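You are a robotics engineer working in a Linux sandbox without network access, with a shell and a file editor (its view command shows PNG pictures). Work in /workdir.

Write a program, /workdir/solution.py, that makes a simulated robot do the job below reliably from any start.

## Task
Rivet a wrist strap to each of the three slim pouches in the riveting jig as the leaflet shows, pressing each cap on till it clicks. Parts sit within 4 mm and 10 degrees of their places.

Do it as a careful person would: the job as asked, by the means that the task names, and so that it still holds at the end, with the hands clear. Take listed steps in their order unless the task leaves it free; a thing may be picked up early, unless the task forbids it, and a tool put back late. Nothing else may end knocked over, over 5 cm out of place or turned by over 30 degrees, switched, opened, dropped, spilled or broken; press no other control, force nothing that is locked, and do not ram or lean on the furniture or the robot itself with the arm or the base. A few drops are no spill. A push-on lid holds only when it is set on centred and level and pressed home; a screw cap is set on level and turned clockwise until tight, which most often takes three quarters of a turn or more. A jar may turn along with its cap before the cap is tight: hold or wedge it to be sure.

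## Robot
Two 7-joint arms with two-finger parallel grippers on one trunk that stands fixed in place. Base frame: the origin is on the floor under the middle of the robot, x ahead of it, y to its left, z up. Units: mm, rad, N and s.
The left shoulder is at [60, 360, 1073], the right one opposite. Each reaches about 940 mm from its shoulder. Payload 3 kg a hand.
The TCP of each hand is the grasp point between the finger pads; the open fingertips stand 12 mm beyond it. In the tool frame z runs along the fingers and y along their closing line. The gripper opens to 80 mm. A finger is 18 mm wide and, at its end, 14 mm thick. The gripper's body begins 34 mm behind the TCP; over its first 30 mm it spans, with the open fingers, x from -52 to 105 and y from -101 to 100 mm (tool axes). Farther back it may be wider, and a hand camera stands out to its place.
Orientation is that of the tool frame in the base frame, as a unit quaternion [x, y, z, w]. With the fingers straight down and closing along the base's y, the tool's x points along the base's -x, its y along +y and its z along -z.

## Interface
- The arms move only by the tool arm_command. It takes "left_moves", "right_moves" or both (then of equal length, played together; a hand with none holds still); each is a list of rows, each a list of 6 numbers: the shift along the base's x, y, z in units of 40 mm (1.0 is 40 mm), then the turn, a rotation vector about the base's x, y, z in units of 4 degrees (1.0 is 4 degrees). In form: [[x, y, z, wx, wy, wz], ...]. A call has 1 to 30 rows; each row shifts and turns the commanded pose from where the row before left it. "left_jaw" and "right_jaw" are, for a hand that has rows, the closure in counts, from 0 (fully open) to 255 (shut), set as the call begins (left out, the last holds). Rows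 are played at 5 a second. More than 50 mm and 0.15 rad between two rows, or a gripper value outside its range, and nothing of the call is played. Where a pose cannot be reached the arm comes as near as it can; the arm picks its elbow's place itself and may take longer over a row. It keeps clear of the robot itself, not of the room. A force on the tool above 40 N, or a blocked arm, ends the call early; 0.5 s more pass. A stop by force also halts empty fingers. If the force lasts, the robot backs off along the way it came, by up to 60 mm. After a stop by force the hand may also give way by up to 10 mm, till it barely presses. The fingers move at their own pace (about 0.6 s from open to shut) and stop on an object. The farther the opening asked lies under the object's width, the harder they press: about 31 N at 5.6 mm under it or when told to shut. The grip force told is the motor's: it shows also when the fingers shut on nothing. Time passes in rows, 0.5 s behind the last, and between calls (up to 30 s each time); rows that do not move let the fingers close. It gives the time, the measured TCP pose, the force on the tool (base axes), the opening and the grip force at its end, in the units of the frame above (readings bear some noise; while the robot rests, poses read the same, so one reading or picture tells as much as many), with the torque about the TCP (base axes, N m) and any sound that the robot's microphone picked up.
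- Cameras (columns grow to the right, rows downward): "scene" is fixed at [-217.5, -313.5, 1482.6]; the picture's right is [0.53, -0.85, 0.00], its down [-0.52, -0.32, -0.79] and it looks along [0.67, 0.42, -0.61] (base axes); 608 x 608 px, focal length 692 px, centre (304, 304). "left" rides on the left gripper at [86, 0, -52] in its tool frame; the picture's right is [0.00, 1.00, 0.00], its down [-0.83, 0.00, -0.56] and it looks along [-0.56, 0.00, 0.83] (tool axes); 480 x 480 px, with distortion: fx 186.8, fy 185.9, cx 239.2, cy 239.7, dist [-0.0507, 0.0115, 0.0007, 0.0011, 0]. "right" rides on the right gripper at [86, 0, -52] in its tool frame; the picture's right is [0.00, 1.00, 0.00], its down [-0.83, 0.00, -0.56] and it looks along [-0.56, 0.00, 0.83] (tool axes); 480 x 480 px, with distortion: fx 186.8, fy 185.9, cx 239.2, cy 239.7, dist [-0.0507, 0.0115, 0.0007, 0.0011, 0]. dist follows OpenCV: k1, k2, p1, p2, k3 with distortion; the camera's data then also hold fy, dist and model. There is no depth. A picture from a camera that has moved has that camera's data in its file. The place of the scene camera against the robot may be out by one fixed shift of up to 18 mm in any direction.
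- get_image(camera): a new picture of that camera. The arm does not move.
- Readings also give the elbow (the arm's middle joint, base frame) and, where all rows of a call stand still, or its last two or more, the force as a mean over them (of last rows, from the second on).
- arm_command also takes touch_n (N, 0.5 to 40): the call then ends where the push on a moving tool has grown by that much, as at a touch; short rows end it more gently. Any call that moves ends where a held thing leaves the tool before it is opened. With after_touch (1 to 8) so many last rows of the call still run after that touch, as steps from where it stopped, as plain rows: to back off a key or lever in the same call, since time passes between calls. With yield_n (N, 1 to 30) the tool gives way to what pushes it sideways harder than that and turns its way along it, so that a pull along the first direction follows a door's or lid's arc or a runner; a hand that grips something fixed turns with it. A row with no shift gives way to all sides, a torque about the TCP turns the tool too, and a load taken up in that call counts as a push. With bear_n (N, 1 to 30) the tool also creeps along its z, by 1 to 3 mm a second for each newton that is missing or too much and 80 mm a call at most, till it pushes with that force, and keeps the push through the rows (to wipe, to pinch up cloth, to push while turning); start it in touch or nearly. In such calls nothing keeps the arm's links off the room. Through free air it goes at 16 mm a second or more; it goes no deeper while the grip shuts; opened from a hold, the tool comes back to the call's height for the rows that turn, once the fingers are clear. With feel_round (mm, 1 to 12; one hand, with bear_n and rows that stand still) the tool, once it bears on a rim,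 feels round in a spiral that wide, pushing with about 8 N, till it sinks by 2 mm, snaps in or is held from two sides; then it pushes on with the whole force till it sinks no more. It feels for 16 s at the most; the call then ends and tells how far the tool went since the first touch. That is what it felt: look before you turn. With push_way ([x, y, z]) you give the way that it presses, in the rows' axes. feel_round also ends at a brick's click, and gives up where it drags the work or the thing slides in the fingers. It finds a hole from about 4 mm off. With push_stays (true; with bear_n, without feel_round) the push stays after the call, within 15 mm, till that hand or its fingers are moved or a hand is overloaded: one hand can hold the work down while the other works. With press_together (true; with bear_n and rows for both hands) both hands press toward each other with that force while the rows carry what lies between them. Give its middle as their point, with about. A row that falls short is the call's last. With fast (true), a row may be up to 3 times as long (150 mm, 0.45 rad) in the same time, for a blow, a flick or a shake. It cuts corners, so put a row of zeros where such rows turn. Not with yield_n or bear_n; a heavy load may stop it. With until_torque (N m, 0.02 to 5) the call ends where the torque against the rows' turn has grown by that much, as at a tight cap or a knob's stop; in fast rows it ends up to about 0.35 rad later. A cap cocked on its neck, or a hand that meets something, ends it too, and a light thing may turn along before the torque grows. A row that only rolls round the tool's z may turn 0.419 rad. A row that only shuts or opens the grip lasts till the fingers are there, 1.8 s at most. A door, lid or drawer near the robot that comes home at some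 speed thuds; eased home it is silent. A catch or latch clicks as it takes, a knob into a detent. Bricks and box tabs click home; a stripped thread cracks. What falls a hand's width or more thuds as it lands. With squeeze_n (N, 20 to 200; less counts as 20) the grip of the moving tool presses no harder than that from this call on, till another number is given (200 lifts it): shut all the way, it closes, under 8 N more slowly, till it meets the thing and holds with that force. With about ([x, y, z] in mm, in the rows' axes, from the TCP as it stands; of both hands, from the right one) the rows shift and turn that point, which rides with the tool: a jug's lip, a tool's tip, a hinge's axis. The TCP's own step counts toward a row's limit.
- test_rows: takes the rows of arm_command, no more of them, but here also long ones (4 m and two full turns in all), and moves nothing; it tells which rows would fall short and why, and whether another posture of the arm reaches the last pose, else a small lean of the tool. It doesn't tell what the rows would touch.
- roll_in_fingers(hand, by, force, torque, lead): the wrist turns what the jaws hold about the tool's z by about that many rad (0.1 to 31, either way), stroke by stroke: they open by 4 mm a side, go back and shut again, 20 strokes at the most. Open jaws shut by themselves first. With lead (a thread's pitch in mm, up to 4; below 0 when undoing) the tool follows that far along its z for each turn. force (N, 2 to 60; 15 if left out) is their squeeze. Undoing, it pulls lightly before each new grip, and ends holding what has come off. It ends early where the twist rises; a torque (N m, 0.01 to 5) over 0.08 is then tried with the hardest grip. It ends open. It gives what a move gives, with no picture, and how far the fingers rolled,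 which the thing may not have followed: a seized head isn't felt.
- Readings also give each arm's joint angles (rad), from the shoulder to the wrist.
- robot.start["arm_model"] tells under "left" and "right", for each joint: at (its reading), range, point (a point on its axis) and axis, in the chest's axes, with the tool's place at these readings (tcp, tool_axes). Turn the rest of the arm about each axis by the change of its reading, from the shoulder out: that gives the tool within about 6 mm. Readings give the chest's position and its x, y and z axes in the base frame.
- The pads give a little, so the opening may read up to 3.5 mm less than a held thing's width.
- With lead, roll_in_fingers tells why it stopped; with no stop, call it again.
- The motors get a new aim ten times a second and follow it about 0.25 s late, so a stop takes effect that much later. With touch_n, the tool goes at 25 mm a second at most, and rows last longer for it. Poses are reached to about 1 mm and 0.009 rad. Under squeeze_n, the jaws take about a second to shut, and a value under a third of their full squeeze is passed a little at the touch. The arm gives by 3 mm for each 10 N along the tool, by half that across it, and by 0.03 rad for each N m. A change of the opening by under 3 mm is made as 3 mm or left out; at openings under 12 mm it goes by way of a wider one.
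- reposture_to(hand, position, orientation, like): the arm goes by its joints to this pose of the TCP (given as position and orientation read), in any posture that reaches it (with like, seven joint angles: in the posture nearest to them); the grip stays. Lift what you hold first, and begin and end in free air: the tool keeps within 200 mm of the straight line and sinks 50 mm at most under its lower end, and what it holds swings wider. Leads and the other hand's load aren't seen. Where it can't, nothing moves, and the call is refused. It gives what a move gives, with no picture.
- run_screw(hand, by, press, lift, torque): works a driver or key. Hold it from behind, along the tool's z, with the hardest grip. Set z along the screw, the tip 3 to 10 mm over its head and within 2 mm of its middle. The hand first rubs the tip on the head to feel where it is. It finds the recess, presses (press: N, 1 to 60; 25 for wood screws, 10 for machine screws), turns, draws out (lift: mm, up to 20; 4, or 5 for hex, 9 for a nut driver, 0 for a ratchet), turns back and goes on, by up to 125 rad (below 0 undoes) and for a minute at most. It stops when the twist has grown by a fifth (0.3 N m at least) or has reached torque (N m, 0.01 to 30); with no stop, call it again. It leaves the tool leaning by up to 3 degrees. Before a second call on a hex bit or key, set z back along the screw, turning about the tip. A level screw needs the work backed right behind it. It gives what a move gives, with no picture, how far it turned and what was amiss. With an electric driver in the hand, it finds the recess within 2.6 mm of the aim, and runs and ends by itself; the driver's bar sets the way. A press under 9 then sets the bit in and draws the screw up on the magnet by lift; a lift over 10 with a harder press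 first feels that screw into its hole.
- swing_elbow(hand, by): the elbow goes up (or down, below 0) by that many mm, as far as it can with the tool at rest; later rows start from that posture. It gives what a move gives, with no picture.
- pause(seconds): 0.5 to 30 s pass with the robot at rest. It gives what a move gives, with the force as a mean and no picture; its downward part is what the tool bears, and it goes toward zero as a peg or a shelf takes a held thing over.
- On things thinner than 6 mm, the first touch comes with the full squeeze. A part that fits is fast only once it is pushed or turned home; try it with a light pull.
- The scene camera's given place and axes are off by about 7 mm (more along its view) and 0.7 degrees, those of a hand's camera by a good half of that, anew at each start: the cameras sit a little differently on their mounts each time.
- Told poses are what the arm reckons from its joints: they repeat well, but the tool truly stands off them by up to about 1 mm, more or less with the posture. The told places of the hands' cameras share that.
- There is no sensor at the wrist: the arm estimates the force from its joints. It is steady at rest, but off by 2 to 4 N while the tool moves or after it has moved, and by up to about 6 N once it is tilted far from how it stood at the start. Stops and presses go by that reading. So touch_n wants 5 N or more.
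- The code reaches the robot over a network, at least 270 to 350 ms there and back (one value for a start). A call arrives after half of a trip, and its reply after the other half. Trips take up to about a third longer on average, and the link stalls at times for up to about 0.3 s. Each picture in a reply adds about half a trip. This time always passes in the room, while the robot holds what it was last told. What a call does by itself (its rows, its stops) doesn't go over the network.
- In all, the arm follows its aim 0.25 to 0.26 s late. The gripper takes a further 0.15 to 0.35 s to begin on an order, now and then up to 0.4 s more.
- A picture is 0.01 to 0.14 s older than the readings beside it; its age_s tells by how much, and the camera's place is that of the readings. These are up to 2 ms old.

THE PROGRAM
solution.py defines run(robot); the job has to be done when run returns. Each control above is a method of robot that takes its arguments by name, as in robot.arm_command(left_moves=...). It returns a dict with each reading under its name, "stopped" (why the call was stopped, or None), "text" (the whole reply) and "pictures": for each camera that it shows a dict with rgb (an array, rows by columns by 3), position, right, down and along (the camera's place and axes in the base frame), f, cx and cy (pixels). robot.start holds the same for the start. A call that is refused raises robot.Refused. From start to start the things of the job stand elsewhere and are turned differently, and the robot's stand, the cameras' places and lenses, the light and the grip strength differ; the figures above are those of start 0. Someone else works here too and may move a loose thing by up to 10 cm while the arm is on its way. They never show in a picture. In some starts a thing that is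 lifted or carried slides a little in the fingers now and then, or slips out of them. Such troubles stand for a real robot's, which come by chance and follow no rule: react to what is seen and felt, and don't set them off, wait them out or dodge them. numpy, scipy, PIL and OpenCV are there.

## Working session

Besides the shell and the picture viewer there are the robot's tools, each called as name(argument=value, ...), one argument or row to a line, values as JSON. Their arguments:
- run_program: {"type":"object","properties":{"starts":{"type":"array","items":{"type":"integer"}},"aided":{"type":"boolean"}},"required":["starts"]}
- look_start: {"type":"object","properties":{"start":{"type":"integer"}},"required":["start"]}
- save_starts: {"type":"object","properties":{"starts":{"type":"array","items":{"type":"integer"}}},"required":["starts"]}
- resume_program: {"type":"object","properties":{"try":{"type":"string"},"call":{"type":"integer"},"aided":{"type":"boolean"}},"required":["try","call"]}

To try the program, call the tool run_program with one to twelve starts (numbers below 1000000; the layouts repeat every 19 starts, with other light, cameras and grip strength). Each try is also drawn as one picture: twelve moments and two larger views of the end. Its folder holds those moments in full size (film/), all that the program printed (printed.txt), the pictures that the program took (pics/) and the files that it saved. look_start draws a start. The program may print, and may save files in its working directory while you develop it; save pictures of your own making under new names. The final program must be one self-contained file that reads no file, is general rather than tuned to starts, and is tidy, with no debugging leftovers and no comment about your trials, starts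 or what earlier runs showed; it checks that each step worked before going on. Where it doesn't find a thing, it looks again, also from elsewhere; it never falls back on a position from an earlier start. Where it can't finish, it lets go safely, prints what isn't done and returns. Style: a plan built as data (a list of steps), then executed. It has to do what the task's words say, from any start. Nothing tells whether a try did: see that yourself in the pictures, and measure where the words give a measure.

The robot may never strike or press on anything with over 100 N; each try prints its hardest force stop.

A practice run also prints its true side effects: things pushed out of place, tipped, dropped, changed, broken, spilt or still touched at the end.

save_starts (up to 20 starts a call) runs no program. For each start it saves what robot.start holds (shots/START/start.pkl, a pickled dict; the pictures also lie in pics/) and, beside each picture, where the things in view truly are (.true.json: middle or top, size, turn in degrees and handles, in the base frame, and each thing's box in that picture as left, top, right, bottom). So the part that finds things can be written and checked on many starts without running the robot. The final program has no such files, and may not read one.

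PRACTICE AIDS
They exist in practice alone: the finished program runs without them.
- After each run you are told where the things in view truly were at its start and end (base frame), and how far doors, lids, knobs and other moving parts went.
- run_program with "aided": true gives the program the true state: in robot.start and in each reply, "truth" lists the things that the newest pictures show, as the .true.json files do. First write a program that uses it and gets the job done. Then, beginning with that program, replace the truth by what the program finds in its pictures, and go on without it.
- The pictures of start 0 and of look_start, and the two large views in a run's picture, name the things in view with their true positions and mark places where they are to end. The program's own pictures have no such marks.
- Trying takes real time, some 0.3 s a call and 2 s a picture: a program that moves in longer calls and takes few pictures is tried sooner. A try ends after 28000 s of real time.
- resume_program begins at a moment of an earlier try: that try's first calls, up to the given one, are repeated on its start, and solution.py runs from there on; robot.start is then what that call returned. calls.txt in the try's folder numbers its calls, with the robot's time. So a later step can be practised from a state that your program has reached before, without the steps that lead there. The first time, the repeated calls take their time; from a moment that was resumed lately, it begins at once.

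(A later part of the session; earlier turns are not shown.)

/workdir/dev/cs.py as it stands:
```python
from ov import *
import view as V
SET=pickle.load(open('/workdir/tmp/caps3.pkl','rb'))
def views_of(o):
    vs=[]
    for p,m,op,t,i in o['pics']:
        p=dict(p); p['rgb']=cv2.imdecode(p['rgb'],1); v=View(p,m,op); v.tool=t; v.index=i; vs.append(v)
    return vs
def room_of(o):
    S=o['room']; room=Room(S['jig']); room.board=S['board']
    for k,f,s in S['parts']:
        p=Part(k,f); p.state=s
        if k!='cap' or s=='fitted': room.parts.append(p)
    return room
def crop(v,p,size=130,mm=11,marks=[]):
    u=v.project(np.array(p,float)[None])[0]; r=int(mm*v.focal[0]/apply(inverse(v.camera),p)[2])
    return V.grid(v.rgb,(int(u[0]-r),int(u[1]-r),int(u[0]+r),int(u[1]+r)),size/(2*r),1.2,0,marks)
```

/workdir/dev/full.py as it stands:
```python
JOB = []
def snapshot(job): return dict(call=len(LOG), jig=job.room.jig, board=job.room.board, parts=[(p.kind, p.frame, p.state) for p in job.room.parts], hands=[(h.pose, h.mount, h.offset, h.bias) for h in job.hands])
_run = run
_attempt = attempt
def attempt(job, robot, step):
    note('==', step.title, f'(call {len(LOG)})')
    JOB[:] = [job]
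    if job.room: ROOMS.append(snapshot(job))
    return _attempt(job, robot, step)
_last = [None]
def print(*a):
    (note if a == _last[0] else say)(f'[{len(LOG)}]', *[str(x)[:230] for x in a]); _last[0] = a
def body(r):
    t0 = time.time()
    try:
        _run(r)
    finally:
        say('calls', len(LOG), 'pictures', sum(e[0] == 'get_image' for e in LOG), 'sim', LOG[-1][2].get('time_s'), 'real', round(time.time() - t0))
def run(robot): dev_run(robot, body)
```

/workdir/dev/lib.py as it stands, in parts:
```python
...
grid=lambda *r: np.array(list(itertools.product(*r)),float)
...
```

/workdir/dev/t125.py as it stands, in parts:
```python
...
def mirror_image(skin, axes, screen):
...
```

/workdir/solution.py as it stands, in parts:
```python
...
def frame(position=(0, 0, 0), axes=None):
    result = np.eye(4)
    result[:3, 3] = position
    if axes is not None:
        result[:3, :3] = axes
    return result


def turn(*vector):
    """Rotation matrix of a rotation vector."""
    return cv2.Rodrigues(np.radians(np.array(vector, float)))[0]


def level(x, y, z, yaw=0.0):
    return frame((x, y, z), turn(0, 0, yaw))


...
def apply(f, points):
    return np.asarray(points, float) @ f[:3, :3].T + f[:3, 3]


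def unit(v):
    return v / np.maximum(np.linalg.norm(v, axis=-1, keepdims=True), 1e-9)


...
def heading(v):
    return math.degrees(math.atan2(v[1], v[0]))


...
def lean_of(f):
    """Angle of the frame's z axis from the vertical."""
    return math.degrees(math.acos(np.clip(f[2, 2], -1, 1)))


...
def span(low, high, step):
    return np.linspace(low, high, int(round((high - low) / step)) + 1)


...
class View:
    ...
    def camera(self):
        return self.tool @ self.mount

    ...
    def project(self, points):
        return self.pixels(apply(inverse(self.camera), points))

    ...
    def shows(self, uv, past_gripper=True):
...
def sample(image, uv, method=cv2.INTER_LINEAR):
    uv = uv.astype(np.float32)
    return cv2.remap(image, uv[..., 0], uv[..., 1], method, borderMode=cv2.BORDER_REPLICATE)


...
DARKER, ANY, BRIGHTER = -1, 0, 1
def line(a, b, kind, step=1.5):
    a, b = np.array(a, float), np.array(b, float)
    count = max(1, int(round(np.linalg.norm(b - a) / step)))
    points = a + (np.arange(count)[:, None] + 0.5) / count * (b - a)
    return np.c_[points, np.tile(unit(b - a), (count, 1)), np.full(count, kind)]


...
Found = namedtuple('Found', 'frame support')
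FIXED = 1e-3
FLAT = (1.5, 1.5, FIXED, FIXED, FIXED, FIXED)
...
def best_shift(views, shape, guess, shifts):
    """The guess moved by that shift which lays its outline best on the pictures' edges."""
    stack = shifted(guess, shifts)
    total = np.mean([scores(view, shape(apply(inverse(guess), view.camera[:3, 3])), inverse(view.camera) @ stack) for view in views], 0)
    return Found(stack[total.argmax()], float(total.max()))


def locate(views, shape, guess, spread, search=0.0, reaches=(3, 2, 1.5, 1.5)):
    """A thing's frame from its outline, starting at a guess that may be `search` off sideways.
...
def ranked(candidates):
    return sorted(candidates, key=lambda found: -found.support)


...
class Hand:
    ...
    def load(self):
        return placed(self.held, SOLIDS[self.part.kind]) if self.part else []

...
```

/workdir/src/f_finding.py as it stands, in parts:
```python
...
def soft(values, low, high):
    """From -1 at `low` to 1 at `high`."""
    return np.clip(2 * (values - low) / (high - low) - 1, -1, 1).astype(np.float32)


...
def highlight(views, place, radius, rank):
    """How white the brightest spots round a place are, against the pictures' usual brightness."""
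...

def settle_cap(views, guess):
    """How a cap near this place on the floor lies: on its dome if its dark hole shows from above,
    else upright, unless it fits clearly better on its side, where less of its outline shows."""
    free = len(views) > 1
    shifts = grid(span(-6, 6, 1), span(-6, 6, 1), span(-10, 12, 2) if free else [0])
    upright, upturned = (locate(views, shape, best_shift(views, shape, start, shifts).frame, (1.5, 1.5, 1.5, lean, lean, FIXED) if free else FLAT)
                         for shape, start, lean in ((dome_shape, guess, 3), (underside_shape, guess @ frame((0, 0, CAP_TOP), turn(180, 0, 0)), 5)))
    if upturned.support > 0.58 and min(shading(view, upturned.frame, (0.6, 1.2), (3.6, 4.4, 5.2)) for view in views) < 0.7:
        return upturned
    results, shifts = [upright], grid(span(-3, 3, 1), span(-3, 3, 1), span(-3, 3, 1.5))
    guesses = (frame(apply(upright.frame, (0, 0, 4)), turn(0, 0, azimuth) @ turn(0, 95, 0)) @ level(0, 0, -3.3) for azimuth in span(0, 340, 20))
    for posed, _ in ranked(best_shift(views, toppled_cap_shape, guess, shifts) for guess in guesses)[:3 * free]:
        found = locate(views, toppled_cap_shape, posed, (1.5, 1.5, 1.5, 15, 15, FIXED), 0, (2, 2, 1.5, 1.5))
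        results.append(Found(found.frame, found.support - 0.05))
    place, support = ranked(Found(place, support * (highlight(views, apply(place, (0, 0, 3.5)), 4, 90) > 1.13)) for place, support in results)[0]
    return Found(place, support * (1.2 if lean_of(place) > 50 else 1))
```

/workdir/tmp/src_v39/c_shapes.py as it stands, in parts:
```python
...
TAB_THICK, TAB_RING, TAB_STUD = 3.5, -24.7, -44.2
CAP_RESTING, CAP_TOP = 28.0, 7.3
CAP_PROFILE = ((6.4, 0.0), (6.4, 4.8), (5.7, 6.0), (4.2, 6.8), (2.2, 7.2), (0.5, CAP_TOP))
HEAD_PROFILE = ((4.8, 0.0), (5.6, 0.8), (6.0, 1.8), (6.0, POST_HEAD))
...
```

```bash
cd /workdir && cp -r src tmp/src_v43 && cp solution.py tmp/final_v43.py && python - <<'EOF'
s=open('src/f_finding.py').read()
i=s.index('def settle_cap(')
new='''def mirror_image(axes, screen):
    """How a cap with these axes looks along a screen's z, in cells of 0.5 mm: 1 where it mirrors the room, -1 at its hole."""
    path = np.array([(0, 0), *CAP_PROFILE, (0, CAP_TOP)], float)
    rows = np.vstack([line((a[0], 0, a[1]), (b[0], 0, b[1]), ANY, 0.3) for a, b in zip(path, path[1:])])
    spins = np.array([(axes @ turn(0, 0, angle)).T for angle in span(0, 357.5, 2.5)])
    points, normals = (rows[:, :3] - CAP_MIDDLE) @ spins, rows[:, [5, 4, 3]] * (1, 1, -1) @ spins
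    toward = normals @ screen[:, 2]
    value = (soft(2 * toward * normals[..., 2] - screen[2, 2], -0.1, 0.25) + 1) / 2
    value[:, np.linalg.norm(rows[:, :3], axis=1) < 2.2] = -1
    column, row = np.round(2 * points[toward > 0] @ screen[:, :2] + 20).astype(int).T
    image = np.zeros((41, 41), np.float32)
    image[row, column] = value[toward > 0]
    return cv2.GaussianBlur(image, (0, 0), 1.0)


def steel_image(view, place, screen):
    """A picture's part round a place on such a screen: 1 where it is lighter or of another tint than the floor, -1 at dark spots."""
    steps = span(-24, 24, 0.5)
    uv = view.project(place + steps[:, None] * screen[:, 0] + steps[:, None, None] * screen[:, 1])
    logs = np.log(sample(view.smooth, uv) + 4)
    logs -= np.median(logs[22:-22, 22:-22], axis=(0, 1))
    light = logs.mean(-1)
    steel = np.tanh(np.linalg.norm(logs - light[..., None], axis=-1) / 0.07 + np.maximum(light, 0) / 0.3)
    hole = (soft(cv2.morphologyEx(light, cv2.MORPH_BLACKHAT, np.ones((13, 13), np.uint8)), 0.2, 0.6) + 1) / 2
    return ((steel * (1 - hole) - hole) * view.shows(uv)).astype(np.float32)


def cap_likeness(views, place):
    """The best matches near a place on the floor for a cap that is upright, on its dome and on its side."""
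    lies = [frame(CAP_MIDDLE), frame((0, 0, CAP_TOP) - CAP_MIDDLE, turn(180, 0, 0))]
    lies += [frame((0, 0, CAP_PROFILE[0][0]), turn(0, 0, azimuth) @ turn(0, 90, 0)) for azimuth in span(0, 350, 10)]
    shifts = grid(span(-9, 9, 0.5), span(-9, 9, 0.5), span(-10, 14, 1))
    totals = np.tile(-0.012 * np.minimum(np.abs(shifts[:, 2]), 4), (len(lies), 1))
    for view in views:
        ray = view.camera[:3, 3] - place - (0, 0, 5)
        right = unit(np.cross(ray, view.camera[:3, 1]))
        screen = np.c_[right, np.cross(unit(ray), right), unit(ray)]
        seen = steel_image(view, place + (0, 0, 5), screen)
        for total, lie in zip(totals, lies):
            agreement = cv2.matchTemplate(seen, mirror_image(lie[:3, :3], screen), cv2.TM_CCOEFF_NORMED)
            local = (shifts + lie[:3, 3] - (0, 0, 5)) @ screen
            uv = 2 * local[:, :2] / (1 - local[:, 2:] / np.linalg.norm(ray)) + len(agreement) // 2
            total += sample(agreement, uv.reshape(-1, 25, 2)).ravel() / len(views)
    found = [Found(frame(place + shifts[total.argmax()]) @ lie @ frame(-CAP_MIDDLE), total.max()) for total, lie in zip(totals, lies)]
    return found[0], found[1], ranked(found[2:])[0]


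def settle_cap(views, guess):
    """How a cap near this place on the floor lies. Its shine tells which way up it is, its outline where."""
    free = len(views) > 1
    shifts = grid(span(-6, 6, 1), span(-6, 6, 1), span(-10, 12, 2) if free else [0])
    upright, upturned = (locate(views, shape, best_shift(views, shape, start, shifts).frame, (1.5, 1.5, 1.5, lean, lean, FIXED) if free else FLAT)
                         for shape, start, lean in ((dome_shape, guess, 3), (underside_shape, guess @ frame((0, 0, CAP_TOP), turn(180, 0, 0)), 5)))
    on_rim, on_dome, on_side = cap_likeness(views, guess[:3, 3])
    if upturned.support > 0.5 and on_dome.support > max(0.5, on_rim.support - 0.08):
        return Found(upturned.frame, max(upturned.support, on_dome.support))
    toppled = locate(views, toppled_cap_shape, on_side.frame, (0.3, 1, 1, 8, FIXED, FIXED))
    lies_on_side = toppled.support > 0.3 and upright.support < 0.65 and on_side.support > max(0.55, on_rim.support - 0.12)
    place, support = (toppled.frame, on_side.support) if lies_on_side else upright
    return Found(place, support * (highlight(views, apply(place, CAP_MIDDLE), 4, 90) > 1.13))
'''
open('src/f_finding.py','w').write(s[:i]+new)
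s=open('src/c_shapes.py').read()
s=s.replace("CAP_RESTING, CAP_TOP = 28.0, 7.3\n","CAP_RESTING, CAP_TOP, CAP_MIDDLE = 28.0, 7.3, np.array([0, 0, 3.4])\n")
open('src/c_shapes.py','w').write(s)
EOF
cat dev/lib.py | head -20; cd dev; cat > t128.py <<'EOF'
from cs import *
import time
from multiprocessing import Pool
def one(k):
    o=SET[k]; t0=time.time(); f=settle_cap(views_of(o),level(*o['guess'])); return f,time.time()-t0
if __name__=='__main__':
    ks=list(range(len(SET)))
    with Pool(2) as P: N=P.map(one,ks)
    Q=pickle.load(open('/workdir/tmp/t126.pkl','rb'))
    print('time',np.mean([n[1] for n in N]))
    cls=lambda f: None if f.support<0.55 else 0 if lean_of(f.frame)<50 else 1 if lean_of(f.frame)>135 else 2
    tally=Counter()
    for k,((f,dt),q) in enumerate(zip(N,Q)):
        o=SET[k]; t=o['true']; tc=t and (0 if t['tilt']<45 else 1 if t['tilt']>135 else 2); old=q[-1]
        if t or o['aided']: tally[tc,'new',cls(f)]+=1; tally[tc,'old',cls(old)]+=1
        if cls(f)!=cls(old) or (t and cls(f)!=tc) or tc==2:
            print(k,o['run'],len(o['pics']),'true',tc if t else 'F' if o['aided'] else '?','old',cls(old),'new',cls(f),round(f.support,2),(apply(f.frame,(0,0,3.65))-(t['centre'] if t else 0)).round(1),round(heading(f.frame[:3,2])),t and t['yaw'])
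    for key in sorted(tally,key=str): print(key,tally[key])
EOF
time python t128.py
```

```text
import glob as _g
for _f in sorted(_g.glob('/workdir/src/[a-y]_*.py')):
    exec(compile(open(_f).read(), _f, 'exec'))
import pickle
from view import *
np.set_printoptions(precision=2,suppress=True,linewidth=200)
def overlay(view, items, box=None, s=5, gain=1.5, pad=12):
    marks=[]
    for k,(outline,placed) in enumerate(items):
        uv,n=trace(view,outline,placed)
        ok=view.shows(uv)
        marks+= [(u,v,[(255,0,0),(0,255,0),(255,255,0),(0,255,255)][k%4] if o else (255,0,255)) for (u,v),o in zip(uv,ok)]
    if box is None:
        a=np.array([m[:2] for m in marks]); c=(a.min(0)+a.max(0))/2; r=int((a.max(0)-a.min(0)).max()/2+pad)
        box=(int(c[0]-r),int(c[1]-r),int(c[0]+r),int(c[1]+r))
        if s>50: s=s/(2*r)
    import view as V
    return V.grid(view.rgb,box,s,gain,0,marks)
grid=lambda *r: np.array(list(itertools.product(*r)),float)
def ray(v,u,w):
time 0.506584352157155
2 028_start87 3 true 0 old None new None 0.53 [ 1.2  0.2 -2.2] -9 -64.0
6 028_start89 3 true 0 old 2 new None 0.51 [ 0.7  0.3 -1.6] 6 -92.0
13 028_start89 3 true 0 old 2 new None 0.51 [ 0.7  0.2 -2.1] 37 -92.0
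26 029_start108 3 true ? old 2 new None 0.0 [ 650.7 -287.3  751.5] 124 None
29 029_start108 2 true ? old 1 new 0 0.62 [ 657.2 -181.1  755.4] -87 None
86 032_start83 3 true 1 old None new None 0.38 [ 1.1 -1.2  1.9] -9 68.0
100 032_start85 3 true 1 old None new None 0.0 [-0.3 -1.2  1.9] 144 -159.0
103 032_start85 3 true 1 old None new 1 0.8 [-0.5 -1.  -0. ] -166 -159.0
129 032_start88 3 true 0 old 1 new 0 0.82 [ 0.4  0.  -0.1] -179 -73.0
169 032_start92 3 true 2 old 2 new 2 0.61 [-0.4  2.  -0.7] 130 -143.0
174 032_start92 3 true 2 old 2 new 2 0.63 [-0.5  1.5 -0.5] 133 -143.0
182 033_start108 3 true 1 old None new 1 0.77 [-0.3  0.3 -0.7] 159 88.0
192 033_start108 3 true 1 old None new 1 0.79 [-0.5  0.8 -0.4] -97 103.0
199 033_start108 3 true 1 old None new 1 0.76 [-0.7  0.1  0.1] 118 141.0
202 034_start0 3 true 2 old 2 new 2 0.74 [-0.8  0.1  1. ] -164 -69.0
203 034_start0 3 true 2 old None new 2 0.74 [-0.5  0.1  0.7] -165 -69.0
204 034_start0 3 true 2 old 2 new 2 0.72 [-0.7  0.   0.8] -165 -69.0
205 034_start0 3 true 2 old 2 new 2 0.68 [-0.7 -0.1  0.9] -165 -69.0
206 034_start0 3 true 2 old 2 new 2 0.79 [-2.   1.5  0.1] -128 -29.0
209 034_start1 3 true 1 old None new None 0.0 [ 5.8  4.7 -8.9] -146 127.0
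210 034_start1 3 true 1 old None new None 0.0 [-1.2  0.7  3.7] 132 127.0
220 034_start10 3 true 2 old 2 new 2 0.72 [-2.5  0.   0.8] -67 -149.0
221 034_start10 3 true 2 old 2 new 2 0.74 [-2.5  0.1  0.8] -67 -149.0
222 034_start3 3 true 2 old 2 new 2 0.77 [0.1 0.1 0.4] -120 -24.0
225 034_start4 3 true 2 old 2 new 2 0.77 [-0.9  1.6  0.9] -125 143.0
229 034_start9 3 true 2 old 2 new 2 0.77 [-1.1  1.2 -0.2] -110 -10.0
235 043_start149 3 true ? old None new 2 0.77 [ 326.5 -198.1  746.9] -12 None
(0, 'new', 0) 46
(0, 'new', None) 3
(0, 'old', 0) 45
(0, 'old', 1) 1
(0, 'old', 2) 2
(0, 'old', None) 1
(1, 'new', 1) 45
(1, 'new', None) 4
(1, 'old', 1) 41
(1, 'old', None) 8
(2, 'new', 2) 12
(2, 'old', 2) 11
(2, 'old', None) 1
(None, 'new', 0) 2
(None, 'new', None) 86
(None, 'old', 0) 2
(None, 'old', None) 86
real	1m2.678s
user	1m58.711s
sys	0m1.809s
```

```bash
cd /workdir && cat dev/mk.sh && dev/mk.sh dev/full.py dev/caps.py && wc -l solution.py && python -c "import ast;ast.parse(open('solution.py').read())"
```

```text
#!/bin/bash
cd /workdir; cat src/[a-y]_*.py dev/rec.py "$@" > solution.py; python -m py_compile solution.py && wc -l solution.py
2285 solution.py
2285 solution.py
```

run_program(
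  starts=[0,1,3,4,9,10,149,14],
  aided=true,
)

```text
start 0: the program ran to its end; ended at 375 s after 174 calls; force stops 0; side effects: none; picture: runs/044_start0/film.png
truly, at the start (base frame, mm): rivet post middle [289.0, 116.0, 747.0], turned -100.0 degrees; slim pouch middle [453.0, 487.0, 751.0], turned -175.0 degrees; short strap tab middle [346.0, 9.0, 763.0], turned -176.0 degrees; rivet post middle [592.0, -124.0, 747.0], turned 124.0 degrees; slim pouch middle [522.0, 589.0, 751.0], turned 176.0 degrees; short strap tab middle [350.0, -41.0, 763.0], turned -176.0 degrees; rivet post middle [498.0, -48.0, 756.0], turned -77.0 degrees; slim pouch middle [391.0, 734.0, 751.0], turned 57.0 degrees; short strap tab middle [353.0, -91.0, 763.0], turned -176.0 degrees; rivet cap middle [465.0, 17.0, 763.0], turned -86.0 degrees; rivet cap middle [468.0, -33.0, 763.0], turned -86.0 degrees; rivet cap middle [471.0, -83.0, 763.0], turned -86.0 degrees; strap leaflet middle [634.0, 265.0, 888.0], turned -90.0 degrees; riveting jig middle [465.0, 265.0, 754.0], turned -90.0 degrees; rivet board middle [406.0, -37.0, 751.0], turned -86.0 degrees; short wrist strap middle [264.0, -97.0, 750.0]
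truly, at the end (base frame, mm): slim pouch middle [453.0, 487.0, 751.0], turned -175.0 degrees; short strap tab middle [346.0, 9.0, 763.0], turned -176.0 degrees; rivet post middle [592.0, -124.0, 747.0], turned 124.0 degrees; slim pouch middle [522.0, 589.0, 751.0], turned 176.0 degrees; short strap tab middle [349.0, -41.0, 763.0], turned -176.0 degrees; rivet post middle [498.0, -48.0, 756.0], turned -77.0 degrees; slim pouch middle [391.0, 734.0, 751.0], turned 57.0 degrees; short strap tab middle [353.0, -91.0, 763.0], turned -176.0 degrees; rivet cap middle [316.0, 95.0, 744.0], turned 111.0 degrees; rivet cap middle [468.0, -33.0, 763.0], turned -86.0 degrees; rivet cap middle [471.0, -83.0, 763.0], turned -86.0 degrees; short wrist strap middle [257.0, 3.0, 749.0]; rivet board middle [406.0, -38.0, 751.0], turned -86.0 degrees; short wrist strap middle [261.0, -47.0, 749.0]; short wrist strap middle [264.0, -97.0, 750.0]; riveting jig middle [465.0, 265.0, 754.0], turned -90.0 degrees
post let go ([420.0, 265.0, 764.0], 0) [419. 265. 757.]
on side ([324.0, 78.0, 746.0], 90) [327.  79. 746.] 90
FETCHED 164 ([325.0, 95.0, 784.0], 0) [324.  95. 792.   0.   0.]
[175] All three straps are riveted.
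calls 175 pictures 48 sim None real 445

start 1: the program ran to its end; ended at 316 s after 155 calls; force stops 0; side effects: none; picture: runs/044_start1/film.png
truly, at the start (base frame, mm): rivet post middle [650.0, -149.0, 747.0], turned -57.0 degrees; slim pouch middle [415.0, 443.0, 751.0], turned 172.0 degrees; short strap tab middle [406.0, -29.0, 763.0], turned -180.0 degrees; rivet post middle [314.0, 167.0, 747.0], turned 14.0 degrees; slim pouch middle [513.0, 532.0, 751.0], turned -179.0 degrees; short strap tab middle [406.0, -79.0, 763.0], turned -180.0 degrees; rivet post middle [488.0, -233.0, 747.0], turned 4.0 degrees; slim pouch middle [399.0, 722.0, 751.0], turned -176.0 degrees; short strap tab middle [406.0, -129.0, 763.0], turned -180.0 degrees; rivet cap middle [524.0, -29.0, 763.0], turned -90.0 degrees; rivet cap middle [524.0, -79.0, 763.0], turned -90.0 degrees; rivet cap middle [524.0, -129.0, 763.0], turned -90.0 degrees; strap leaflet middle [634.0, 215.0, 888.0], turned -90.0 degrees; riveting jig middle [465.0, 215.0, 754.0], turned -90.0 degrees; rivet board middle [462.0, -79.0, 751.0], turned -90.0 degrees; short wrist strap middle [316.0, -129.0, 751.0]
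truly, at the end (base frame, mm): rivet post middle [650.0, -149.0, 747.0], turned -57.0 degrees; slim pouch middle [415.0, 443.0, 751.0], turned 172.0 degrees; rivet post middle [420.0, 215.0, 764.0], turned 10.0 degrees; slim pouch middle [513.0, 532.0, 751.0], turned -179.0 degrees; short strap tab middle [406.0, -79.0, 763.0], turned -180.0 degrees; rivet post middle [488.0, -233.0, 747.0], turned 4.0 degrees; slim pouch middle [399.0, 722.0, 751.0], turned -176.0 degrees; short strap tab middle [406.0, -129.0, 763.0], turned -180.0 degrees; rivet cap middle [438.0, -215.0, 744.0], turned -21.0 degrees; rivet cap middle [524.0, -129.0, 763.0], turned -90.0 degrees; rivet board middle [462.0, -79.0, 751.0], turned -90.0 degrees; short wrist strap middle [316.0, -29.0, 751.0]; riveting jig middle [465.0, 215.0, 754.0], turned -90.0 degrees
[56] drop a post: a post was no longer where it had been
post let go ([420.0, 215.0, 764.0], 0) [419. 215. 757.]
on side ([522.0, -208.0, 746.0], 87) [ 524. -205.  747.] 90
FETCHED 145 ([438.0, -207.0, 784.0], 0) [ 437. -207.  793.    0.    0.]
[156] All three straps are riveted.
calls 156 pictures 48 sim None real 372

start 3: the program ran to its end; ended at 259 s after 136 calls; force stops 0; side effects: none; picture: runs/044_start3/film.png
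truly, at the start (base frame, mm): rivet post middle [623.0, -243.0, 747.0], turned 28.0 degrees; slim pouch middle [389.0, 336.0, 751.0], turned 169.0 degrees; short strap tab middle [434.0, -140.0, 763.0], turned -180.0 degrees; rivet post middle [277.0, -197.0, 747.0], turned -164.0 degrees; slim pouch middle [536.0, 443.0, 751.0], turned 165.0 degrees; short strap tab middle [434.0, -190.0, 763.0], turned -180.0 degrees; rivet post middle [482.0, -65.0, 747.0], turned -164.0 degrees; slim pouch middle [449.0, 597.0, 751.0], turned -164.0 degrees; short strap tab middle [434.0, -240.0, 763.0], turned -180.0 degrees; rivet cap middle [552.0, -140.0, 763.0], turned -90.0 degrees; rivet cap middle [552.0, -190.0, 763.0], turned -90.0 degrees; rivet cap middle [552.0, -240.0, 763.0], turned -90.0 degrees; strap leaflet middle [634.0, 115.0, 888.0], turned -90.0 degrees; riveting jig middle [465.0, 115.0, 754.0], turned -90.0 degrees; rivet board middle [490.0, -190.0, 751.0], turned -90.0 degrees; short wrist strap middle [344.0, -140.0, 751.0]
truly, at the end (base frame, mm): rivet post middle [623.0, -243.0, 747.0], turned 28.0 degrees; slim pouch middle [389.0, 336.0, 751.0], turned 169.0 degrees; slim pouch middle [536.0, 443.0, 751.0], turned 165.0 degrees; rivet post middle [420.0, 115.0, 764.0], turned -165.0 degrees; slim pouch middle [449.0, 597.0, 751.0], turned -164.0 degrees; short strap tab middle [434.0, -240.0, 763.0], turned 180.0 degrees; rivet cap middle [518.0, -314.0, 744.0], turned -114.0 degrees; rivet cap middle [553.0, -190.0, 763.0], turned -90.0 degrees; rivet cap middle [552.0, -240.0, 763.0], turned -90.0 degrees; rivet board middle [491.0, -190.0, 751.0], turned -90.0 degrees; riveting jig middle [465.0, 115.0, 754.0], turned -90.0 degrees
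post let go ([420.0, 115.0, 764.0], 0) [419. 115. 757.]
on side ([519.0, -306.0, 746.0], 87) [ 521. -303.  747.] 90
FETCHED 126 ([516.0, -308.0, 783.0], 0) [ 515. -308.  792.    0.    0.]
[137] All three straps are riveted.
calls 137 pictures 43 sim None real 338

start 4: the program ran to its end; ended at 480 s after 260 calls; force stops 0; side effects: riv post0 is still touched; picture: runs/044_start4/film.png
truly, at the start (base frame, mm): rivet post middle [381.0, -365.0, 747.0], turned 15.0 degrees; slim pouch middle [427.0, 288.0, 751.0], turned 172.0 degrees; short strap tab middle [375.0, -200.0, 763.0], turned -175.0 degrees; rivet post middle [443.0, -122.0, 747.0], turned -104.0 degrees; slim pouch middle [589.0, 402.0, 751.0], turned 171.0 degrees; short strap tab middle [379.0, -250.0, 763.0], turned -175.0 degrees; rivet post middle [543.0, -179.0, 744.0], turned 109.0 degrees; slim pouch middle [354.0, 504.0, 751.0], turned 176.0 degrees; short strap tab middle [384.0, -300.0, 763.0], turned -175.0 degrees; rivet cap middle [493.0, -189.0, 763.0], turned -85.0 degrees; rivet cap middle [497.0, -239.0, 763.0], turned -85.0 degrees; rivet cap middle [502.0, -289.0, 763.0], turned -85.0 degrees; strap leaflet middle [635.0, 65.0, 888.0], turned -90.0 degrees; riveting jig middle [465.0, 65.0, 754.0], turned -90.0 degrees; short wrist strap middle [295.0, -308.0, 751.0]; rivet board middle [435.0, -245.0, 751.0], turned -85.0 degrees
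truly, at the end (base frame, mm): rivet post middle [416.0, 65.0, 779.0], turned 17.0 degrees; slim pouch middle [427.0, 288.0, 751.0], turned 172.0 degrees; short strap tab middle [375.0, -200.0, 763.0], turned -175.0 degrees; rivet post middle [411.0, 64.0, 762.0], turned -78.0 degrees; slim pouch middle [589.0, 402.0, 751.0], turned 171.0 degrees; short strap tab middle [379.0, -250.0, 763.0], turned -175.0 degrees; rivet post middle [543.0, -179.0, 744.0], turned 109.0 degrees; slim pouch middle [354.0, 504.0, 751.0], turned 176.0 degrees; short strap tab middle [384.0, -300.0, 763.0], turned -175.0 degrees; rivet cap middle [493.0, -189.0, 763.0], turned -85.0 degrees; rivet cap middle [497.0, -239.0, 763.0], turned -85.0 degrees; rivet cap middle [502.0, -289.0, 763.0], turned -85.0 degrees; riveting jig middle [465.0, 65.0, 754.0], turned -90.0 degrees; strap leaflet middle [635.0, 65.0, 888.0], turned -90.0 degrees; short wrist strap middle [286.0, -208.0, 751.0]; rivet board middle [435.0, -245.0, 751.0], turned -85.0 degrees
post let go ([412.0, 62.0, 762.0], 97) [420.  65. 757.]
[230] set a post into the middle anvil: the post does not sit in the fingers as it should
calls 261 pictures 85 sim 479.9 real 536
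ABORT too many calls

start 9: the program ran to its end; ended at 422 s after 206 calls; force stops 0; side effects: none; picture: runs/044_start9/film.png
truly, at the start (base frame, mm): rivet post middle [446.0, 125.0, 747.0], turned 178.0 degrees; slim pouch middle [623.0, 353.0, 751.0], turned -169.0 degrees; short strap tab middle [507.0, -112.0, 763.0], turned 174.0 degrees; rivet post middle [693.0, -265.0, 747.0], turned 60.0 degrees; slim pouch middle [717.0, 494.0, 751.0], turned 102.0 degrees; short strap tab middle [502.0, -161.0, 763.0], turned 174.0 degrees; slim pouch middle [528.0, 519.0, 751.0], turned -109.0 degrees; short strap tab middle [497.0, -211.0, 763.0], turned 174.0 degrees; rivet cap middle [625.0, -123.0, 763.0], turned -96.0 degrees; rivet cap middle [620.0, -173.0, 763.0], turned -96.0 degrees; rivet cap middle [615.0, -223.0, 763.0], turned -96.0 degrees; strap leaflet middle [784.0, 115.0, 888.0], turned -90.0 degrees; riveting jig middle [615.0, 115.0, 754.0], turned -90.0 degrees; rivet board middle [558.0, -167.0, 751.0], turned -96.0 degrees; short wrist strap middle [408.0, -202.0, 749.0]; short wrist strap middle [413.0, -153.0, 750.0]
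truly, at the end (base frame, mm): rivet post middle [461.0, 128.0, 744.0], turned 60.0 degrees; slim pouch middle [623.0, 353.0, 751.0], turned -169.0 degrees; short strap tab middle [506.0, -112.0, 763.0], turned 174.0 degrees; rivet post middle [569.0, 115.0, 764.0], turned -109.0 degrees; slim pouch middle [717.0, 494.0, 751.0], turned 102.0 degrees; short strap tab middle [501.0, -162.0, 763.0], turned 174.0 degrees; slim pouch middle [528.0, 519.0, 751.0], turned -109.0 degrees; short strap tab middle [496.0, -211.0, 763.0], turned 174.0 degrees; rivet cap middle [568.0, -296.0, 744.0], turned -158.0 degrees; rivet cap middle [614.0, -223.0, 763.0], turned -95.0 degrees; rivet board middle [557.0, -167.0, 751.0], turned -95.0 degrees; short wrist strap middle [408.0, -203.0, 749.0]; short wrist strap middle [413.0, -153.0, 750.0]; short wrist strap middle [417.0, -103.0, 750.0]; riveting jig middle [615.0, 115.0, 754.0], turned -90.0 degrees
[59] drop a post: the post slipped out of the fingers
post let go ([592.0, 113.0, 754.0], 109) [570. 115. 757.]
on side ([589.0, -287.0, 746.0], 87) [ 590. -283.  747.] 90
FETCHED 196 ([566.0, -287.0, 784.0], 0) [ 564. -287.  793.    0.    0.]
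[207] All three straps are riveted.
calls 207 pictures 68 sim None real 494

start 10: the program ran to its end; ended at 479 s after 260 calls; force stops 0; side effects: none; picture: runs/044_start10/film.png
truly, at the start (base frame, mm): rivet post middle [417.0, -228.0, 747.0], turned 27.0 degrees; slim pouch middle [489.0, 389.0, 751.0], turned -4.0 degrees; short strap tab middle [571.0, -119.0, 763.0], turned 168.0 degrees; rivet post middle [550.0, -16.0, 747.0], turned 148.0 degrees; slim pouch middle [477.0, 511.0, 751.0], turned -167.0 degrees; short strap tab middle [560.0, -168.0, 763.0], turned 168.0 degrees; rivet post middle [712.0, -163.0, 756.0], turned -92.0 degrees; slim pouch middle [679.0, 549.0, 751.0], turned 69.0 degrees; short strap tab middle [549.0, -217.0, 763.0], turned 168.0 degrees; rivet cap middle [686.0, -144.0, 763.0], turned -102.0 degrees; rivet cap middle [676.0, -193.0, 763.0], turned -102.0 degrees; rivet cap middle [665.0, -242.0, 763.0], turned -102.0 degrees; riveting jig middle [565.0, 165.0, 754.0], turned -90.0 degrees; strap leaflet middle [734.0, 165.0, 888.0], turned -90.0 degrees; rivet board middle [615.0, -180.0, 751.0], turned -102.0 degrees; short wrist strap middle [462.0, -198.0, 751.0]
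truly, at the end (base frame, mm): rivet post middle [417.0, -228.0, 747.0], turned 27.0 degrees; slim pouch middle [489.0, 389.0, 751.0], turned -4.0 degrees; short strap tab middle [571.0, -119.0, 763.0], turned 168.0 degrees; rivet post middle [520.0, 174.0, 762.0], turned 175.0 degrees; slim pouch middle [477.0, 511.0, 751.0], turned -167.0 degrees; short strap tab middle [560.0, -168.0, 763.0], turned 168.0 degrees; rivet post middle [410.0, 154.0, 747.0], turned -77.0 degrees; slim pouch middle [679.0, 549.0, 751.0], turned 69.0 degrees; short strap tab middle [549.0, -217.0, 763.0], turned 168.0 degrees; rivet cap middle [686.0, -144.0, 763.0], turned -102.0 degrees; rivet cap middle [676.0, -193.0, 763.0], turned -102.0 degrees; rivet cap middle [665.0, -242.0, 763.0], turned -102.0 degrees; riveting jig middle [565.0, 165.0, 754.0], turned -90.0 degrees; short wrist strap middle [483.0, -100.0, 751.0]; short wrist strap middle [473.0, -149.0, 751.0]; strap leaflet middle [734.0, 165.0, 888.0], turned -90.0 degrees
post let go ([522.0, 172.0, 762.0], 96) [519. 165. 757.]
[220] set a post into the middle anvil: the right arm did not arrive (out of reach)
[247] set a post into the middle anvil: the left arm did not arrive (out of reach)
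calls 261 pictures 99 sim 479.1 real 532
ABORT too many calls

start 149: the program ran to its end; ended at 284 s after 141 calls; force stops 0; side effects: none; picture: runs/044_start149/film.png
truly, at the start (base frame, mm): rivet post middle [554.0, -28.0, 747.0], turned 43.0 degrees; slim pouch middle [402.0, 446.0, 751.0], turned -180.0 degrees; short strap tab middle [345.0, -10.0, 763.0], turned -173.0 degrees; rivet post middle [626.0, -166.0, 747.0], turned 106.0 degrees; slim pouch middle [490.0, 532.0, 751.0], turned 168.0 degrees; short strap tab middle [351.0, -60.0, 763.0], turned -173.0 degrees; rivet post middle [555.0, -169.0, 747.0], turned 74.0 degrees; slim pouch middle [531.0, 678.0, 751.0], turned 19.0 degrees; short strap tab middle [358.0, -109.0, 763.0], turned -173.0 degrees; rivet cap middle [463.0, 4.0, 763.0], turned -83.0 degrees; rivet cap middle [469.0, -45.0, 763.0], turned -83.0 degrees; rivet cap middle [475.0, -95.0, 763.0], turned -83.0 degrees; strap leaflet middle [634.0, 215.0, 888.0], turned -90.0 degrees; riveting jig middle [465.0, 215.0, 754.0], turned -90.0 degrees; rivet board middle [407.0, -53.0, 751.0], turned -83.0 degrees; short wrist strap middle [257.0, -21.0, 749.0]
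truly, at the end (base frame, mm): rivet post middle [420.0, 215.0, 764.0], turned 133.0 degrees; slim pouch middle [402.0, 446.0, 751.0], turned -180.0 degrees; short strap tab middle [345.0, -10.0, 763.0], turned -173.0 degrees; rivet post middle [626.0, -166.0, 747.0], turned 106.0 degrees; slim pouch middle [490.0, 532.0, 751.0], turned 168.0 degrees; short strap tab middle [351.0, -60.0, 763.0], turned -173.0 degrees; rivet post middle [555.0, -169.0, 747.0], turned 74.0 degrees; slim pouch middle [531.0, 678.0, 751.0], turned 19.0 degrees; short strap tab middle [358.0, -109.0, 763.0], turned -173.0 degrees; rivet cap middle [316.0, 86.0, 744.0], turned 98.0 degrees; rivet cap middle [469.0, -45.0, 763.0], turned -83.0 degrees; rivet cap middle [475.0, -95.0, 763.0], turned -83.0 degrees; short wrist strap middle [257.0, -21.0, 749.0]; rivet board middle [408.0, -53.0, 751.0], turned -83.0 degrees; short wrist strap middle [263.0, -71.0, 750.0]; riveting jig middle [465.0, 215.0, 754.0], turned -90.0 degrees
post let go ([420.0, 215.0, 764.0], 0) [420. 215. 757.]
on side ([323.0, 74.0, 746.0], 87) [326.  75. 747.] 90
[114] right the cap: the left arm did not arrive (out of reach)
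FETCHED 131 ([320.0, 92.0, 783.0], 0) [319.  91. 792.   0.   0.]
[142] All three straps are riveted.
calls 142 pictures 40 sim None real 358

start 14: the program ran to its end; ended at 483 s after 260 calls; force stops 0; side effects: none; picture: runs/044_start14/film.png
truly, at the start (base frame, mm): rivet post middle [646.0, -184.0, 747.0], turned -153.0 degrees; slim pouch middle [410.0, 338.0, 751.0], turned -170.0 degrees; short strap tab middle [389.0, -173.0, 763.0], turned 180.0 degrees; rivet post middle [478.0, -254.0, 756.0], turned 6.0 degrees; slim pouch middle [563.0, 436.0, 751.0], turned -4.0 degrees; short strap tab middle [389.0, -223.0, 763.0], turned 180.0 degrees; rivet post middle [611.0, -226.0, 747.0], turned 158.0 degrees; slim pouch middle [385.0, 611.0, 751.0], turned 18.0 degrees; short strap tab middle [389.0, -273.0, 763.0], turned 180.0 degrees; rivet cap middle [508.0, -174.0, 763.0], turned -90.0 degrees; rivet cap middle [507.0, -224.0, 763.0], turned -90.0 degrees; rivet cap middle [507.0, -274.0, 763.0], turned -90.0 degrees; strap leaflet middle [634.0, 115.0, 888.0], turned -90.0 degrees; riveting jig middle [465.0, 115.0, 754.0], turned -90.0 degrees; rivet board middle [445.0, -224.0, 751.0], turned -90.0 degrees; short wrist strap middle [300.0, -173.0, 751.0]
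truly, at the end (base frame, mm): rivet post middle [646.0, -184.0, 747.0], turned -153.0 degrees; slim pouch middle [410.0, 338.0, 751.0], turned -170.0 degrees; short strap tab middle [389.0, -173.0, 763.0], turned 180.0 degrees; rivet post middle [426.0, 117.0, 762.0], turned 135.0 degrees; slim pouch middle [563.0, 436.0, 751.0], turned -4.0 degrees; short strap tab middle [389.0, -223.0, 763.0], turned 180.0 degrees; rivet post middle [588.0, -226.0, 747.0], turned 163.0 degrees; slim pouch middle [385.0, 611.0, 751.0], turned 18.0 degrees; short strap tab middle [389.0, -273.0, 763.0], turned 180.0 degrees; rivet cap middle [508.0, -174.0, 763.0], turned -90.0 degrees; rivet cap middle [507.0, -224.0, 763.0], turned -90.0 degrees; rivet cap middle [507.0, -274.0, 763.0], turned -90.0 degrees; strap leaflet middle [634.0, 115.0, 888.0], turned -90.0 degrees; riveting jig middle [465.0, 115.0, 754.0], turned -90.0 degrees; short wrist strap middle [299.0, -273.0, 751.0]; short wrist strap middle [300.0, -223.0, 751.0]
post let go ([426.0, 117.0, 762.0], 95) [420. 116. 757.]
[187] set a post into the middle anvil: the post slipped out of the fingers
calls 261 pictures 112 sim 483.1 real 517
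ABORT too many calls
```

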